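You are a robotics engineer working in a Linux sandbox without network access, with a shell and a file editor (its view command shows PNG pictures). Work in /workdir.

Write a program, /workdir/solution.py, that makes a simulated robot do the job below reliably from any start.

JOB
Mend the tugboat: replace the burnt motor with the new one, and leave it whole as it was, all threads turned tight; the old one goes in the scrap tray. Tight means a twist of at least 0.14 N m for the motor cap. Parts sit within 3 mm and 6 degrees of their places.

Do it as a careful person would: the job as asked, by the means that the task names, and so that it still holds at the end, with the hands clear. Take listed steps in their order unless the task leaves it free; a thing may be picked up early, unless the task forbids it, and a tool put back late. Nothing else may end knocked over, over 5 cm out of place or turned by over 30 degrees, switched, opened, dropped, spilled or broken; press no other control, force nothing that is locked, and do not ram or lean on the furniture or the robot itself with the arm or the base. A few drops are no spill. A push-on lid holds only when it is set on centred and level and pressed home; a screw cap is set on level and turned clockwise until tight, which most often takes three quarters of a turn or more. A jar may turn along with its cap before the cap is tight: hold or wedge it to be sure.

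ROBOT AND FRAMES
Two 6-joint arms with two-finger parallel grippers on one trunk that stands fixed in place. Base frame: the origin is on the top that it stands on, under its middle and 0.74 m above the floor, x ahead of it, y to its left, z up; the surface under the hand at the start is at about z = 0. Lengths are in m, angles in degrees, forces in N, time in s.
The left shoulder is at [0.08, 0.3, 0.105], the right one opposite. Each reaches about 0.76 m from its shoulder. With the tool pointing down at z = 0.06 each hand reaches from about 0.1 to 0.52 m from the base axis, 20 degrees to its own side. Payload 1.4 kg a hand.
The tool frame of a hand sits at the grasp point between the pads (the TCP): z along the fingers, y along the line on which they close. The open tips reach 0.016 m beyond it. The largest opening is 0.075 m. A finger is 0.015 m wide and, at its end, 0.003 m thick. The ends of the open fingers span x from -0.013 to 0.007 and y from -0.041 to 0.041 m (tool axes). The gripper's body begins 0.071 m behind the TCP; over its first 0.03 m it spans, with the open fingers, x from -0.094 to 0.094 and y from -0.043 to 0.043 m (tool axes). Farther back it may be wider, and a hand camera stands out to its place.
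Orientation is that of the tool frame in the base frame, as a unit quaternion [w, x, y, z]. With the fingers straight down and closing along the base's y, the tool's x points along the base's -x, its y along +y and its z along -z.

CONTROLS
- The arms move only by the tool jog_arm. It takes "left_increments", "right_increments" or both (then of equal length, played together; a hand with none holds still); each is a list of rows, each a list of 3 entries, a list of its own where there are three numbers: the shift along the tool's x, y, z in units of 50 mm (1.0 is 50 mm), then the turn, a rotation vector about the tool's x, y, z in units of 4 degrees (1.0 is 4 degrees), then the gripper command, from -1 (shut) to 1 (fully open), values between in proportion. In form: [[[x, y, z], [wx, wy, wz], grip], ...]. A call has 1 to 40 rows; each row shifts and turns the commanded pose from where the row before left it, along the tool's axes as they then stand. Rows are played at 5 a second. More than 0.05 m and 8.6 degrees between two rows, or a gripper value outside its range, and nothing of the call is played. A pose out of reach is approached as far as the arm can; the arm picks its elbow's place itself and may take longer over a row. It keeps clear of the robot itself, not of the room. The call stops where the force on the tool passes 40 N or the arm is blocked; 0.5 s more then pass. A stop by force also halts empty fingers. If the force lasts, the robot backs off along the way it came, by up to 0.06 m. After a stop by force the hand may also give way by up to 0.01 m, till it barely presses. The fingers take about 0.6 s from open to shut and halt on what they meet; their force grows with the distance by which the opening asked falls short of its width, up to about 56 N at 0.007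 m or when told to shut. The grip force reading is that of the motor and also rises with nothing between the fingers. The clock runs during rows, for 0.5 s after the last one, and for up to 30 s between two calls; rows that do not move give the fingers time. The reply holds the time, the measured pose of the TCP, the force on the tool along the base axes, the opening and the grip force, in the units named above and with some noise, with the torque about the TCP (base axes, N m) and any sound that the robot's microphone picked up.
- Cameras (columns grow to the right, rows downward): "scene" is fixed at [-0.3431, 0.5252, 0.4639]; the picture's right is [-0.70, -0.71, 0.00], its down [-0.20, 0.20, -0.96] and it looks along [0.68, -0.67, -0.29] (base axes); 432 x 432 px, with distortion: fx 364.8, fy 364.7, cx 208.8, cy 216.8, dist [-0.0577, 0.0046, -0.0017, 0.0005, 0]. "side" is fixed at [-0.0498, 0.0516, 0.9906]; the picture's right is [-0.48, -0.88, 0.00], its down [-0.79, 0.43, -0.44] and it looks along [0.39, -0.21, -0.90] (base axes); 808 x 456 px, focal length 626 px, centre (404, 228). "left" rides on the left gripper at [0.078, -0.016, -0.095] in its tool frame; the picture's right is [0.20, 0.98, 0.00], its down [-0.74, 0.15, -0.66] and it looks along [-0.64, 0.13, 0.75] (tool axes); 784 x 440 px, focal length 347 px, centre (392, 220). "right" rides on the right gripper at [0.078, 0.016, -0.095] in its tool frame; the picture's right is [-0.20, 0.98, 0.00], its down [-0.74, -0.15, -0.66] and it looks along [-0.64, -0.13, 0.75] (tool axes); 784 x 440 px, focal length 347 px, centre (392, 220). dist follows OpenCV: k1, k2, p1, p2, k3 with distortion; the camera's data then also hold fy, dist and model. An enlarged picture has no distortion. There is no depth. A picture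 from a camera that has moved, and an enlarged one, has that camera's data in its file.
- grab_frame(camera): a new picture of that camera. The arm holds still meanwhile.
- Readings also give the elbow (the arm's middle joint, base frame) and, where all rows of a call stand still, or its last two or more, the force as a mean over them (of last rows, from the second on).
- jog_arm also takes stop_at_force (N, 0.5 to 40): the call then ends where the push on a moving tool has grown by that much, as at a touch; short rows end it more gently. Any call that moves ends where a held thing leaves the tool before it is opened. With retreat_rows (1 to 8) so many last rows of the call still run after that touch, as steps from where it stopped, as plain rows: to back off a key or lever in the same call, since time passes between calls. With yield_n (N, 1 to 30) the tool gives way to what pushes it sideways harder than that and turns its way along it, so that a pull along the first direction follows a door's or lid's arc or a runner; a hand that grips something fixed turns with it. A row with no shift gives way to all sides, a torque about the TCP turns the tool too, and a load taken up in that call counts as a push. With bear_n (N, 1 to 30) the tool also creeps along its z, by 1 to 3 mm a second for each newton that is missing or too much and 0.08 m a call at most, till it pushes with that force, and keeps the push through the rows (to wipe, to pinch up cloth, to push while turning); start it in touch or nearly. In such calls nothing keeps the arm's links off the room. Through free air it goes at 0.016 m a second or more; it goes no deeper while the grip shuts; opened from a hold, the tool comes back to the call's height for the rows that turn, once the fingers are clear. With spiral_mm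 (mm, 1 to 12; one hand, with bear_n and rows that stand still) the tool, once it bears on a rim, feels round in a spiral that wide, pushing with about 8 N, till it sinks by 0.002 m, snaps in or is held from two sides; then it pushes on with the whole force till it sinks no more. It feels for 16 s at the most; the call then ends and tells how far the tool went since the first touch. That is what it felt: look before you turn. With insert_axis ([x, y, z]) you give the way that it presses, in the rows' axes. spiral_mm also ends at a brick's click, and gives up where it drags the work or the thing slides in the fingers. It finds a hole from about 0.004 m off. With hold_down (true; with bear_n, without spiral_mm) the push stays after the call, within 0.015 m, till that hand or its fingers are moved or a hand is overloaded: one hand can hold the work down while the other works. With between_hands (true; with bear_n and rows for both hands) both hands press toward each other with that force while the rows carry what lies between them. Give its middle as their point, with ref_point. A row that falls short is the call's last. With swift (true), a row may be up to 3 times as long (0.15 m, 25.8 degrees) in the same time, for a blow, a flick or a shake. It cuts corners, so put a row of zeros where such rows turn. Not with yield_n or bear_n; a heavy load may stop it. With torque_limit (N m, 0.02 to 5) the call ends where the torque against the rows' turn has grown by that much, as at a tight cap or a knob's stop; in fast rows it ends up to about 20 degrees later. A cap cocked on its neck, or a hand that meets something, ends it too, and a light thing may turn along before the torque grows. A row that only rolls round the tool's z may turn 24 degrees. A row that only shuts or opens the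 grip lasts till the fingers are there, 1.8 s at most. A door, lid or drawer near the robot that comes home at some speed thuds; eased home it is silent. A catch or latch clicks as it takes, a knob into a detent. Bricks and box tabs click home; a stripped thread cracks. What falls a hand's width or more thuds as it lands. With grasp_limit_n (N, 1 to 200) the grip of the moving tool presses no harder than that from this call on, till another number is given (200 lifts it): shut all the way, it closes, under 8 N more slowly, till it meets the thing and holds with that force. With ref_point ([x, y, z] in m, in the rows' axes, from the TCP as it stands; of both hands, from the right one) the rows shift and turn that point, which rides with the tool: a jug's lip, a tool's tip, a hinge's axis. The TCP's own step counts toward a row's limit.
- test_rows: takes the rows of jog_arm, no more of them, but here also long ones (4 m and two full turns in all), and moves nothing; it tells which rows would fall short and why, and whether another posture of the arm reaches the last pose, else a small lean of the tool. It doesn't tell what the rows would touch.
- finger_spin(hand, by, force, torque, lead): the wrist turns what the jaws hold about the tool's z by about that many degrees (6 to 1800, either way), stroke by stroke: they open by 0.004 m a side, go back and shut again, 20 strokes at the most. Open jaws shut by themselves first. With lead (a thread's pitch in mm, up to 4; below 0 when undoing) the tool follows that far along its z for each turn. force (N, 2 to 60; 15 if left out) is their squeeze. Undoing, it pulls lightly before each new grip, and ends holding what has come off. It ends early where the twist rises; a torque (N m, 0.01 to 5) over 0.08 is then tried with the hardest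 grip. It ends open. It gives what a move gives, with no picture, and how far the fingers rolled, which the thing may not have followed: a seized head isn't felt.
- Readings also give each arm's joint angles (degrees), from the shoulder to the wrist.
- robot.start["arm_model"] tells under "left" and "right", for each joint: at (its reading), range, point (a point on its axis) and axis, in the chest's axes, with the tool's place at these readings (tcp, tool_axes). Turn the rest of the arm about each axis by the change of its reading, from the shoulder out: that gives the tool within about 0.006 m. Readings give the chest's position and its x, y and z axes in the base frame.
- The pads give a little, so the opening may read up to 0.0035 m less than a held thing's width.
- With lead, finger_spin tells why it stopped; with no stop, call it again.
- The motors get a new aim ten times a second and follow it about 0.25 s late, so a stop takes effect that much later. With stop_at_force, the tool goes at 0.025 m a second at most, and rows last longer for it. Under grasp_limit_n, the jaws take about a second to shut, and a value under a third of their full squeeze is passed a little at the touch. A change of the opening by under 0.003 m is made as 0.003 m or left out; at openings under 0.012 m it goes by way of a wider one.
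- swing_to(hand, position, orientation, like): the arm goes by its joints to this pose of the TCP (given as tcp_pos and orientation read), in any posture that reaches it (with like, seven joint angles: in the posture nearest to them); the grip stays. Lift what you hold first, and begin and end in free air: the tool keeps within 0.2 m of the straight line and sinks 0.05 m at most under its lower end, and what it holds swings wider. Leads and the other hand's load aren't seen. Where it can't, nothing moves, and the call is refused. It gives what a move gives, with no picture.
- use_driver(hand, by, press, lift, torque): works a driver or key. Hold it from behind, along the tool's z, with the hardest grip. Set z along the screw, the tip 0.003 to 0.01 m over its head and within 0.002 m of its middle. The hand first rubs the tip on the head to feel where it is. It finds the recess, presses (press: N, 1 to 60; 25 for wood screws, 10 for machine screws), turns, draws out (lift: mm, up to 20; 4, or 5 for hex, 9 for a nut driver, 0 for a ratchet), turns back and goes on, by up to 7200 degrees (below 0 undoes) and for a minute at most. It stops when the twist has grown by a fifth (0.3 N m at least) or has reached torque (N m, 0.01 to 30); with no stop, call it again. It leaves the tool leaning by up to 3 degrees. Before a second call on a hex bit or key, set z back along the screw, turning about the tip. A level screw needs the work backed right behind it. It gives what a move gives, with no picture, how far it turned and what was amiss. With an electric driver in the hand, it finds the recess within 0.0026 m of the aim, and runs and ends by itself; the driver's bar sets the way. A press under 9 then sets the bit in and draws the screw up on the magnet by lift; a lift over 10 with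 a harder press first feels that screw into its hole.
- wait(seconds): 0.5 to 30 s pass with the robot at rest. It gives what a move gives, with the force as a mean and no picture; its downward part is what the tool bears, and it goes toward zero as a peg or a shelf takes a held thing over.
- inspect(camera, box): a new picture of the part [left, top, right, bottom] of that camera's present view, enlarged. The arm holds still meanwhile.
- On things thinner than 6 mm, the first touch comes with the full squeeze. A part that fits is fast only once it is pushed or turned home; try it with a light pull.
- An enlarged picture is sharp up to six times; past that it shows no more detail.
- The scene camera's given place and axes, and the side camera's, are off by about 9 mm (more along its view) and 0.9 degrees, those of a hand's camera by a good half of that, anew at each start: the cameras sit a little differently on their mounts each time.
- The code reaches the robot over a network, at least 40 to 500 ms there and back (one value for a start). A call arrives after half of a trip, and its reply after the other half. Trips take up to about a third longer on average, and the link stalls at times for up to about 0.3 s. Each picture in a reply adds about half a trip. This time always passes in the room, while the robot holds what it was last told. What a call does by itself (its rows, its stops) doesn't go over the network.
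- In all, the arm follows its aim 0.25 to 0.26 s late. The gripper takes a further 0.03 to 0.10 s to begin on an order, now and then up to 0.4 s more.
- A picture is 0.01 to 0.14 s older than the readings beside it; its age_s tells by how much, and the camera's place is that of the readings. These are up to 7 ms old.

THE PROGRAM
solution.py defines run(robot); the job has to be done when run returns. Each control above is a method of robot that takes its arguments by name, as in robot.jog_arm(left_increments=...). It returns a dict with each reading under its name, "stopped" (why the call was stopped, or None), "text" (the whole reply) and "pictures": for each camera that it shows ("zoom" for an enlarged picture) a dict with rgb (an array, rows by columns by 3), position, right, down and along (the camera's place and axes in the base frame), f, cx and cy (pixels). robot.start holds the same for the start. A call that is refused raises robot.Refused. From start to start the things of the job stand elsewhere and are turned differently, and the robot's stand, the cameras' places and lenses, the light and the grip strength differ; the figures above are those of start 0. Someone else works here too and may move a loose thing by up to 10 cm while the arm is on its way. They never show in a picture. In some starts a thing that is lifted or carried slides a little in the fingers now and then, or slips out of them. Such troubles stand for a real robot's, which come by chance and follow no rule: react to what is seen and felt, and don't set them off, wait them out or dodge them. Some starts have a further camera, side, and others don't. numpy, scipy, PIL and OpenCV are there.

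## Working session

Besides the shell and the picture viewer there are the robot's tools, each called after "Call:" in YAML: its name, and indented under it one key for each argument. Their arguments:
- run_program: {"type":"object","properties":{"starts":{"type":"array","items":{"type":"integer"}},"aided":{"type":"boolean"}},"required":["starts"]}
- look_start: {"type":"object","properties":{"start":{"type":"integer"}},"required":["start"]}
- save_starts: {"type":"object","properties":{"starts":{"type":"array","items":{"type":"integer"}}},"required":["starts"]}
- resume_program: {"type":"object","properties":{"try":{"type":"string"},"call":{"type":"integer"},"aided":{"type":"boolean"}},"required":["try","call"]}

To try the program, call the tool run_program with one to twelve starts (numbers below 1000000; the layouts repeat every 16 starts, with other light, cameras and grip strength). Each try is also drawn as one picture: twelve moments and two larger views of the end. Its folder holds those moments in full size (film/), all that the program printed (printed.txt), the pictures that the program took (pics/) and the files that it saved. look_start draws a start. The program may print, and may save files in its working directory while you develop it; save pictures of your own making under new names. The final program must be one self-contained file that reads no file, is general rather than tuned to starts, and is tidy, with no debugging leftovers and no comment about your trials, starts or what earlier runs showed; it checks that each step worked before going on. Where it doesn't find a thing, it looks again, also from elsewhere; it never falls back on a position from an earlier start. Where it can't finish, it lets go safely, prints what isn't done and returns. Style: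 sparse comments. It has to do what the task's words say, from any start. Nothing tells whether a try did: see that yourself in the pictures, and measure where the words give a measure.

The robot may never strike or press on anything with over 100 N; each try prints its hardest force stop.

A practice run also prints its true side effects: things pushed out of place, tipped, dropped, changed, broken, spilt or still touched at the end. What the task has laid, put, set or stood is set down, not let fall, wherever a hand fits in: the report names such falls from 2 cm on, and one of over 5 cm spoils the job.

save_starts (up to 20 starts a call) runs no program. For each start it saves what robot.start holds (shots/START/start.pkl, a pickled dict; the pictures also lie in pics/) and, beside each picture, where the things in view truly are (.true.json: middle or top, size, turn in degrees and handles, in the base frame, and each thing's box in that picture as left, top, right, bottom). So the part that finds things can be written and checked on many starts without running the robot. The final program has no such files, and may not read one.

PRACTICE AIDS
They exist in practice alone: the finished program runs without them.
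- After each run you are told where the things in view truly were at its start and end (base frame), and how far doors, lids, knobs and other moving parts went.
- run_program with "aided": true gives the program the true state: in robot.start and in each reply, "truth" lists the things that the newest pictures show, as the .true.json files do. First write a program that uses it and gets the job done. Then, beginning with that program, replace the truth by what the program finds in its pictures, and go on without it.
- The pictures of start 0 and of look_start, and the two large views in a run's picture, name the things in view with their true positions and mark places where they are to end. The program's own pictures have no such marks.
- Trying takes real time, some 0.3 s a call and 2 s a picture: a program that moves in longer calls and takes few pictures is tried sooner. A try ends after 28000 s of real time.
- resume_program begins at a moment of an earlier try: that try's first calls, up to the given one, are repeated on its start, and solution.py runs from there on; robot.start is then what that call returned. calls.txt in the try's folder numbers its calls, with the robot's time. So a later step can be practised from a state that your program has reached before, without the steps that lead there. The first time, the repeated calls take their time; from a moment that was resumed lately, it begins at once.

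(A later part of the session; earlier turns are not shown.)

View /tmp/a.png

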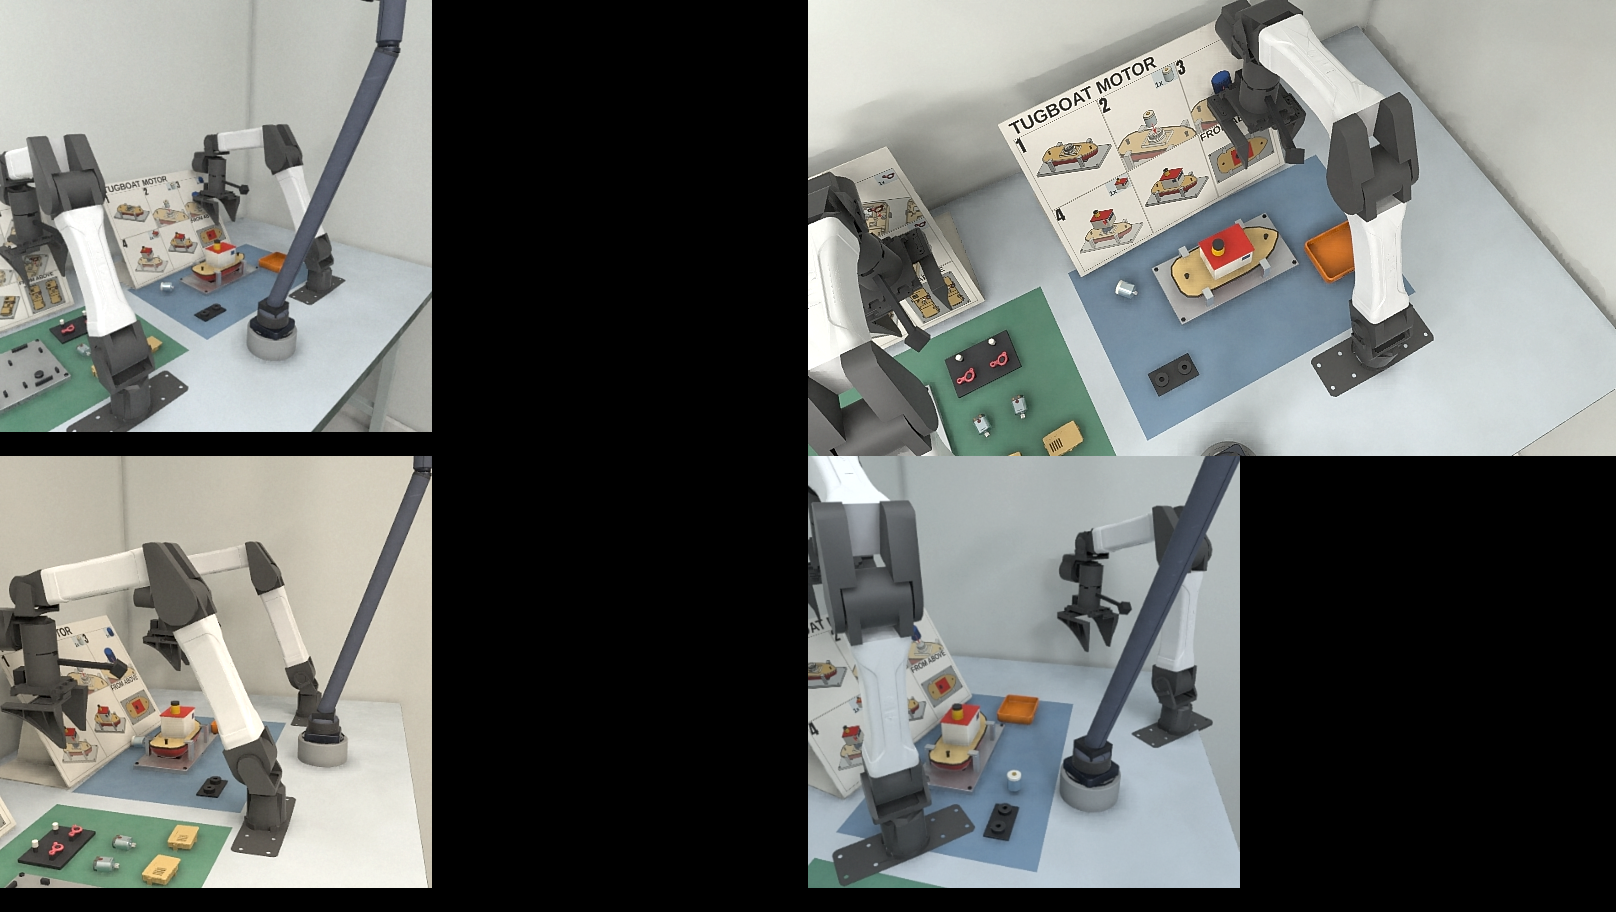

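```bash
cd /workdir; for n in 8 9 12 13 14 15 16 17 18 19 20 21; do echo "# e$n"; cat dev/e$n.py | cut -c1-260; done
```

```text
# e8
def tr(r,*names):
    print([(t['name'],t.get('centre'),t.get('yaw'),t.get('tilt'),t.get('foot_top_z')) for t in r.get('truth',[]) if any(n in t['name'] for n in names)])
def main(robot):
    g = Rig(robot); h='right'; a = Arm(g, h); w = World(g, [0.297, -0.11, -90])
    w.load(a,'/workdir/runs/011_start1/state9.pkl')
    np.set_printoptions(precision=2,suppress=True)
    CAP=[Solid(drum(19.3,56,84,n=36),BLUE)]
    G = lambda z, yaw=0: pose(rz(yaw) @ DOWN, w.B()[:3,3]+[0, 0, z])
    def cap(v,f):
        c=Fit(v,CAP,f.T,[0.003]*3+[0.003]*2+[1e-4],others=lambda T:[(s,f.T) for s in HULL],reaches=(8,5,3,2))
        print('cap',c.share,untwist(f.T,c.T)*1e3)
    for stroke in range(2):
        w.go(a, G(0.076,-50), 'back', tries=2); cap(*w.look(a,HULL))
        w.go(a, G(0.076,-50), 'back', tries=2); print(a.q)
        a.grip=-1; a.play([],hold=7,grasp_limit_n=25); g.show(h,'grip')
        for yaw in range(-25,151,25):
            w.go(a,G(0.076,yaw),'turn',hold=1); g.show(h); 
            if yaw%50==0: cap(*w.look(a,HULL)); tr(g.log[-1]['r'],'cap')
        w.save(a)
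        w.go(a,G(0.084,150),'pull',step=0.002,stop_at_force=6); g.show(h); cap(*w.look(a,HULL)); tr(g.log[-1]['r'],'cap')
        if w.tool(a)[2,3]>0.082: break
        a.cmd=a.q.copy()
        a.grip=0.6; a.play([],hold=4)
    w.save(a)
# e9
CAP=[Solid(drum(19.3,56,84,n=36),BLUE)]
def main(g):
    a = Arm(g,'right'); w = World(g, a, [0.297, -0.11, -90]); w.load('013_start1/state47.pkl')
    G = lambda z, yaw=0: pose(rz(yaw) @ DOWN, w.B()[:3,3]+[0, 0, z])
    yaw=150; z=0.0805
    def pull():
        a.line(G(z+0.010,yaw),step=0.005); w.look(HULL); g.truth('cap')
        if a.tool[2,3]>z+0.005: return True
        a.line(G(z,yaw),step=0.005)
    off=pull()
    for stroke in range(4):
        if off: break
        g.verbose=False
        a.fingers(0.06)
        a.follow(a.joints(G(z,np.linspace(145,-50,20))),learn=True)
        w.look(HULL); a.settle(G(z,-50))
        a.fingers(0,25)
        for yaw in range(0,151,50):
            z+=0.0003
            g.verbose=False
            a.follow(a.joints(G(z,np.linspace(yaw-45,yaw,8)))); g.verbose=True
            off=pull()
            if off: break
    w.save()
    if not off: return
    for z in (0.1,0.115,0.135):
        a.line(G(z,yaw),step=0.005); w.look(HULL); w.zoom(w.B()[:3,3]+[0,0,0.07])
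    w.save()
# e12
def main(g):
    a = Arm(g,'right'); w = World(g, a, [0.297, -0.11, -90]); w.load('016_start1/state16.pkl')
    D = lambda x,y,z,yaw=0,tilt=0: pose(rz(yaw) @ ry(-tilt) @ DOWN, [x,y,z])
    a.fingers(0.05)
    w.goto(D(0.136,-0.003,0.06,38)); w.view(); a.settle(D(0.136,-0.003,0.019,38)); w.view(); a.fingers(0,25)
    a.line(D(0.136,-0.003,0.12,38)); w.view(); g.truth('new')
    w.goto(D(0.22,-0.15,0.15,38)); w.goto(D(0.33,-0.37,0.13,-15)); a.line(D(0.33,-0.37,0.035,-15)); a.line(D(0.33,-0.37,0.01,-15),step=0.004,stop_at_force=5); print(a.tool[:3,3])
    a.fingers(0.05); a.line(D(0.33,-0.37,0.07,-15)); w.view(); g.truth('new')
    w.goto(D(0.32,-0.367,0.05,-15,35)); w.view(); w.zoom([0.33,-0.37,0.012],80); g.truth('new'); w.save()
# e13
def main(g):
    a = Arm(g,'right'); w = World(g, a, [0.297, -0.11, -90]); w.load('017_start1/state20.pkl')
    M=pose(rz(-14)@ry(-90),[0.338,-0.369,0.012])@shift(z=-0.0176)
    G=pose(ry(52)@DOWN,[0.0074,0,0.0303])
    sp=[0.01]*3+[0.05,0.01,0.001]
    M=locate(w,MOTOR,M,sp); a.settle(shift(z=0.012)@M@G); M=locate(w,MOTOR,M,sp,reach=0); a.settle(M@G,tries=2); M=locate(w,MOTOR,M,sp,reach=0)
    print('in tool',untwist(inv(G),inv(a.tool)@M)*1e3)
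    a.fingers(0,40); a.line(shift(z=0.1)@a.tool)
    hand=lambda: inv(a.tool)@locate(w,MOTOR,a.tool@inv(G),[0.003,0.001,0.003,0.01,0.02,0.001],reach=0,half=80)
    H=hand()
    W=lambda z,yaw: w.B()@pose(rz(yaw+90),[0,0,z])@inv(H)
    for yaw in range(0,360,10): print(yaw,a.joints(W(0.07,yaw)),a.chain.room(a.joints(W(0.07,yaw)))) if a.chain.room(a.joints(W(0.07,yaw)))>0 else 0
    w.save(H=H)
# e14
def main(g):
    a = Arm(g,'right'); w = World(g, a, [0.297, -0.11, -90])
    c=np.array(g.start['pictures']['side']['position']); p=np.array([0.30,-0.30,0.25]); d=(c-p)/norm(c-p)
    a.line(pose(ry(-25)@DOWN,[0.33,-0.3,0.2]))
    for axis,sign,width in ((1,1,0.075),(1,-1,0.024),(0,1,0.075),(0,1,0.024)):
        e=np.eye(3)[axis]*sign; R0=Rot.align_vectors([d],[e])[0].as_matrix()
        Ts=np.array([pose(rotv(d*np.radians(t))@R0,p) for t in range(0,360,5)]); q=a.joints(Ts); room=a.chain.room(q); k=room.argmax(); print(axis,sign,room[k],q[k])
        if room[k]<2: continue
        a.fingers(width); w.goto(Ts[k])
        v=View(g.start['pictures']['side']); u=v.pixels(apply(inv(v.T),apply(Ts[k],[-0.02,0,-0.09])))
        g.inspect(camera='side',box=[float(x) for x in (u[0]-130,max(0,u[1]-130),u[0]+130,min(456,u[1]+130))]); g.log[-1]['state']=dict(tool=a.tool,q=a.q,width=a.width)
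# e15
def main(g):
    a = Arm(g,'right'); w = World(g, a, [0.297, -0.11, -90]); H=w.load('018_start1/state11.pkl')['H']
    hand=lambda: inv(a.tool)@locate(w,MOTOR,a.tool@H,[0.003,0.001,0.003,0.01,0.02,0.001],reach=0,half=80)
    W=lambda z,yaw=142,dx=0,dy=0: w.B()@pose(rz(yaw+90),[dx,dy,z])@inv(H)
    look=lambda: w.look(OPEN,[(s,inv(a.eye)@H) for s in MOTOR])
    w.goto(pose(ry(-20)@DOWN,[0.3,-0.3,0.17])); w.goto(W(0.13)); a.line(W(0.09)); look(); H=hand()
    a.settle(W(0.063)); look(); H=hand(); a.settle(W(0.062)); look(); w.zoom(w.B()[:3,3]+[0,0,0.07],80); g.truth('new'); w.save(H=H)
    rel=lambda: print('motor in boat',(inv(w.B())@a.tool@H)[:3,3]*1e3,np.degrees((inv(w.B())@a.tool@H)[:2,2]))
    rel()
    a.line(W(0.048),step=0.002,stop_at_force=5); look(); rel(); g.truth('new')
    a.line(W(0.063),step=0.004); a.settle(W(0.061,dx=0.002,dy=0.0015)); look(); rel()
    down=(a.tool[:3,:3].T@[0,0,-1]).tolist()
    a.send([],rest=10,bear_n=6,spiral_mm=4,insert_axis=down); print(g.last['text'][-400:]); look(); rel(); H=hand(); rel(); g.truth('new')
    a.send([],rest=3); a.fingers(0.04); rel(); w.zoom(w.B()[:3,3]+[0,0,0.07],80); g.truth('new'); w.save()
# e16
def main(g):
    g.verbose=False
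    a = Arm(g,'right'); w = World(g, a, [0.297, -0.11, -90])
    w.goto(pose(rz(60)@DOWN,[0.3,-0.33,0.1])); q0=a.q.copy(); out=[]
    seq=list(np.arange(0,2.41,0.15))+list(np.arange(2.25,-2.41,-0.15))+list(np.arange(-2.25,1.9,0.15))+[-2,-2,-2,2,2,2,-1.5,-2,-2.5,-3,1,1.5,2,2.5]
    for s in seq:
        a.send([q0+s*np.array([.4,1,-1,1,1,.6])],rest=2); out.append(np.r_[a.aim-q0,a.q-q0])
    np.save('h.npy',out)
# e17
def main(g):
    a = Arm(g,'right'); w = World(g, a, [0.297, -0.11, -90]); H=w.load('020_start1/state15.pkl')['H']; a.aim=a.q.copy()
    a.fingers(0.04); w.zoom(w.B()[:3,3]+[0,0,0.07],80); g.truth('new')
    a.line(shift(z=0.05)@a.tool); locate(w,MOTOR,w.B()@shift(z=0.0454),[0.003,0.003,0.01,0.03,0.03,0.001],reach=10); g.truth('new')
    g.verbose=False
    a.fingers(0.075)
    D = lambda x,y,z,yaw=0: pose(rz(yaw) @ DOWN, [x,y,z])
    w.goto(D(0.29,-0.2,0.15,30)); w.goto(D(0.29,-0.282,0.06,30))
    C=shift(0.29,-0.282,0); sp=[0.01]*3+[0.02,0.02,0.001]
    C=locate(w,CAP,C,sp,0.015,130); GC=pose(rz(30)@DOWN,[0,0,0.023]); a.settle(C@GC,tries=2); C=locate(w,CAP,C,sp,0.015,130,0); print(C[:3,3])
    a.fingers(0,25); a.line(shift(z=0.11)@a.tool); H=inv(GC)
    hand=lambda: inv(a.tool)@locate(w,CAP,a.tool@H,[0.003,0.003,0.003,0.02,0.02,0.001],0.015,150,0)
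    H=hand()
    W=lambda z,yaw,dx=0,dy=0: w.B()@pose(rz(yaw+60),[dx,dy,z])@inv(H)
    look=lambda: w.look(OPEN[:-2],[(s,inv(a.eye)@H) for s in CAP]+[(s,inv(a.tool@a.eye)@w.B()@shift(z=0.0454)) for s in MOTOR])
    rel=lambda: print('cap in boat',(inv(w.B())@a.tool@H)[:3,3]*1e3,np.degrees((inv(w.B())@a.tool@H)[:2,2]))
    w.goto(W(0.105,60)); a.follow(a.joints(np.array([W(0.1,y) for y in range(60,146,5)])),learn=True); look(); a.settle(W(0.088,145),tries=2); look(); a.settle(W(0.070,145)); look(); H=hand(); a.settle(W(0.069,145)); look(); rel(); g.truth('cap')
    w.save(H=H); g.verbose=True
    a.line(W(0.052,145),step=0.002,stop_at_force=6); look(); rel(); g.truth('cap'); w.save(H=H)
    for yaw in range(120,-56,-25):
        a.follow(a.joints(np.array([W(0.058,y) for y in np.linspace(yaw+20,yaw,5)]))); look(); rel(); g.truth('cap')
    w.save(H=H)
    a.line(W(0.072,yaw),step=0.004); rel()
# e18
def main(g):
    a = Arm(g,'right'); w = World(g, a, [0.297, -0.11, -90]); H=w.load('022_start1/state45.pkl')['H']
    G = lambda z, yaw=0: pose(rz(yaw) @ DOWN, w.B()[:3,3]+[0, 0, z])
    z=0.083
    for stroke in range(6):
        a.fingers(0.055); a.follow(a.joints(G(z,np.linspace(-45,145,26))),learn=True); w.look(HULL+COAMING); a.settle(G(z,145),tries=1); a.fingers(0,25); g.truth('cap'); w.save()
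        z-=0.001
        s=a.follow(a.joints(G(z,np.linspace(140,-50,36))),torque_limit=0.1); print(a.q); w.look(HULL+COAMING); g.truth('cap')
        if s: break
    w.save()
    yaw=heading(-a.tool[:3,0])
    for k in range(14):
        yaw-=1.5 if k<8 else 4; q=a.joints(G(a.tool[2,3],yaw)); a.follow([q]); print('wound',a.aim[5]-a.q[5],a.q[5])
        if k%2: w.view(); g.truth('cap')
        if a.heard: break
# e19
def main(g):
    a = Arm(g,'right'); w = World(g, a, [0.297, -0.11, -90]); w.load('023_start1/state35.pkl')
    log=pickle.load(open('/workdir/runs/023_start1/log.pkl','rb'))
    a.aim=a.q.copy(); a.aim[5]+=4.2
    g.verbose=False
    for k in range(30):
        q=a.aim.copy(); q[5]+=3; a.send([q]); w.view() if k%2 else 0
        print('wound',round(a.aim[5]-a.q[5],2),round(a.q[5],2),a.torque,a.force,a.heard)
        if k%2: g.truth('cap')
        if a.heard: break
# e20
def main(g):
    a = Arm(g,'right'); w = World(g, a, [0.297, -0.11, -90]); w.load('023_start1/state35.pkl')
    a.aim=a.q.copy()
    g.verbose=False
    a.fingers(0.075); a.line(shift(z=0.06)@a.tool); w.look(HULL+COAMING)
    C=pose(rz(-90),[0.201,-0.244,-0.044]); GC=pose(rz(180)@DOWN,[0.012,0,0.087])
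    w.goto(shift(z=0.075)@C@GC); w.goto(shift(z=0.05)@C@GC)
    def loc(C,sp):
        v=w.view(); cam=a.tool@a.eye; T0=inv(cam)@C; f=Fit(v,CABIN,T0,sp,start=slide(v,CABIN,T0,reach=20)); print('cabin',f.share,f.count,untwist(T0,f.T)*1e3); return cam@f.T
    sp=[0.01]*3+[0.03,0.03,0.1]
    C=loc(C,sp); a.settle(shift(z=0.02)@C@GC,tries=1); C=loc(C,sp); a.settle(C@GC,tries=2); C=loc(C,sp); print(untwist(C@GC,a.tool)*1e3,a.lag); a.fingers(0,35); print(a.width,a.squeeze)
    a.line(shift(z=0.05)@a.tool); H=inv(GC)
    hand=lambda: inv(a.tool)@loc(a.tool@H,[0.003,0.001,0.003,0.005,0.03,0.005])
    H=hand()
    W=lambda z,dx=0,dy=0: w.B()@shift(dx,dy,z)@inv(H)
    look=lambda: w.look(HULL+COAMING,[(s,inv(a.eye)@H) for s in CABIN]+[(s,inv(a.tool@a.eye)@w.B()@shift(z=0.056)) for s in CAP])
    rel=lambda: print('cabin in boat',(inv(w.B())@a.tool@H@shift(z=0.044))[:3,3]*1e3,untwist(w.B(),a.tool@H)[3:]*57.3)
    w.goto(shift(z=0.15-a.tool[2,3])@a.tool); w.goto(W(0.06)); look(); a.settle(W(0.05),tries=1); look(); H=hand(); rel(); g.truth('cabin')
    a.settle(W(0.047)); look(); rel(); g.truth('cabin')
    a.line(W(0.01),step=0.005,stop_at_force=6); look(); a.settle(W(0.008)); look(); rel(); g.truth('cabin')
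    w.save(H=H); g.verbose=True
    a.line(W(-0.01),step=0.002,stop_at_force=5); look(); rel(); g.truth('cabin')
    for k in range(8):
        q=a.chain.ik(shift(z=-0.003)@a.chain.fk(a.aim)); a.send([q]); look(); rel(); g.truth('cabin')
        if a.heard or abs(a.force[2])>28: break
    w.save(H=H)
# e21
def main(g):
    a = Arm(g,'right'); w = World(g, a, [0.297, -0.11, -90]); H=w.load('027_start1/state48.pkl')['H']
    look=lambda: w.look(HULL+COAMING,[(s,inv(a.eye)@H) for s in CABIN]+[(s,inv(a.tool@a.eye)@w.B()@shift(z=0.056)) for s in CAP])
    for k in range(10):
        q=a.chain.ik(shift(z=-0.004)@a.chain.fk(a.aim)); s=a.send([q]); look(); g.truth('cabin')
        if a.heard or s or abs(a.force[2])>32: break
    a.line(a.tool); look(); g.truth('cabin'); a.line(shift(z=0.004)@a.tool); look(); g.truth('cabin'); a.fingers(0.075); a.line(shift(z=0.04)@a.tool); look(); g.truth('cabin')
```

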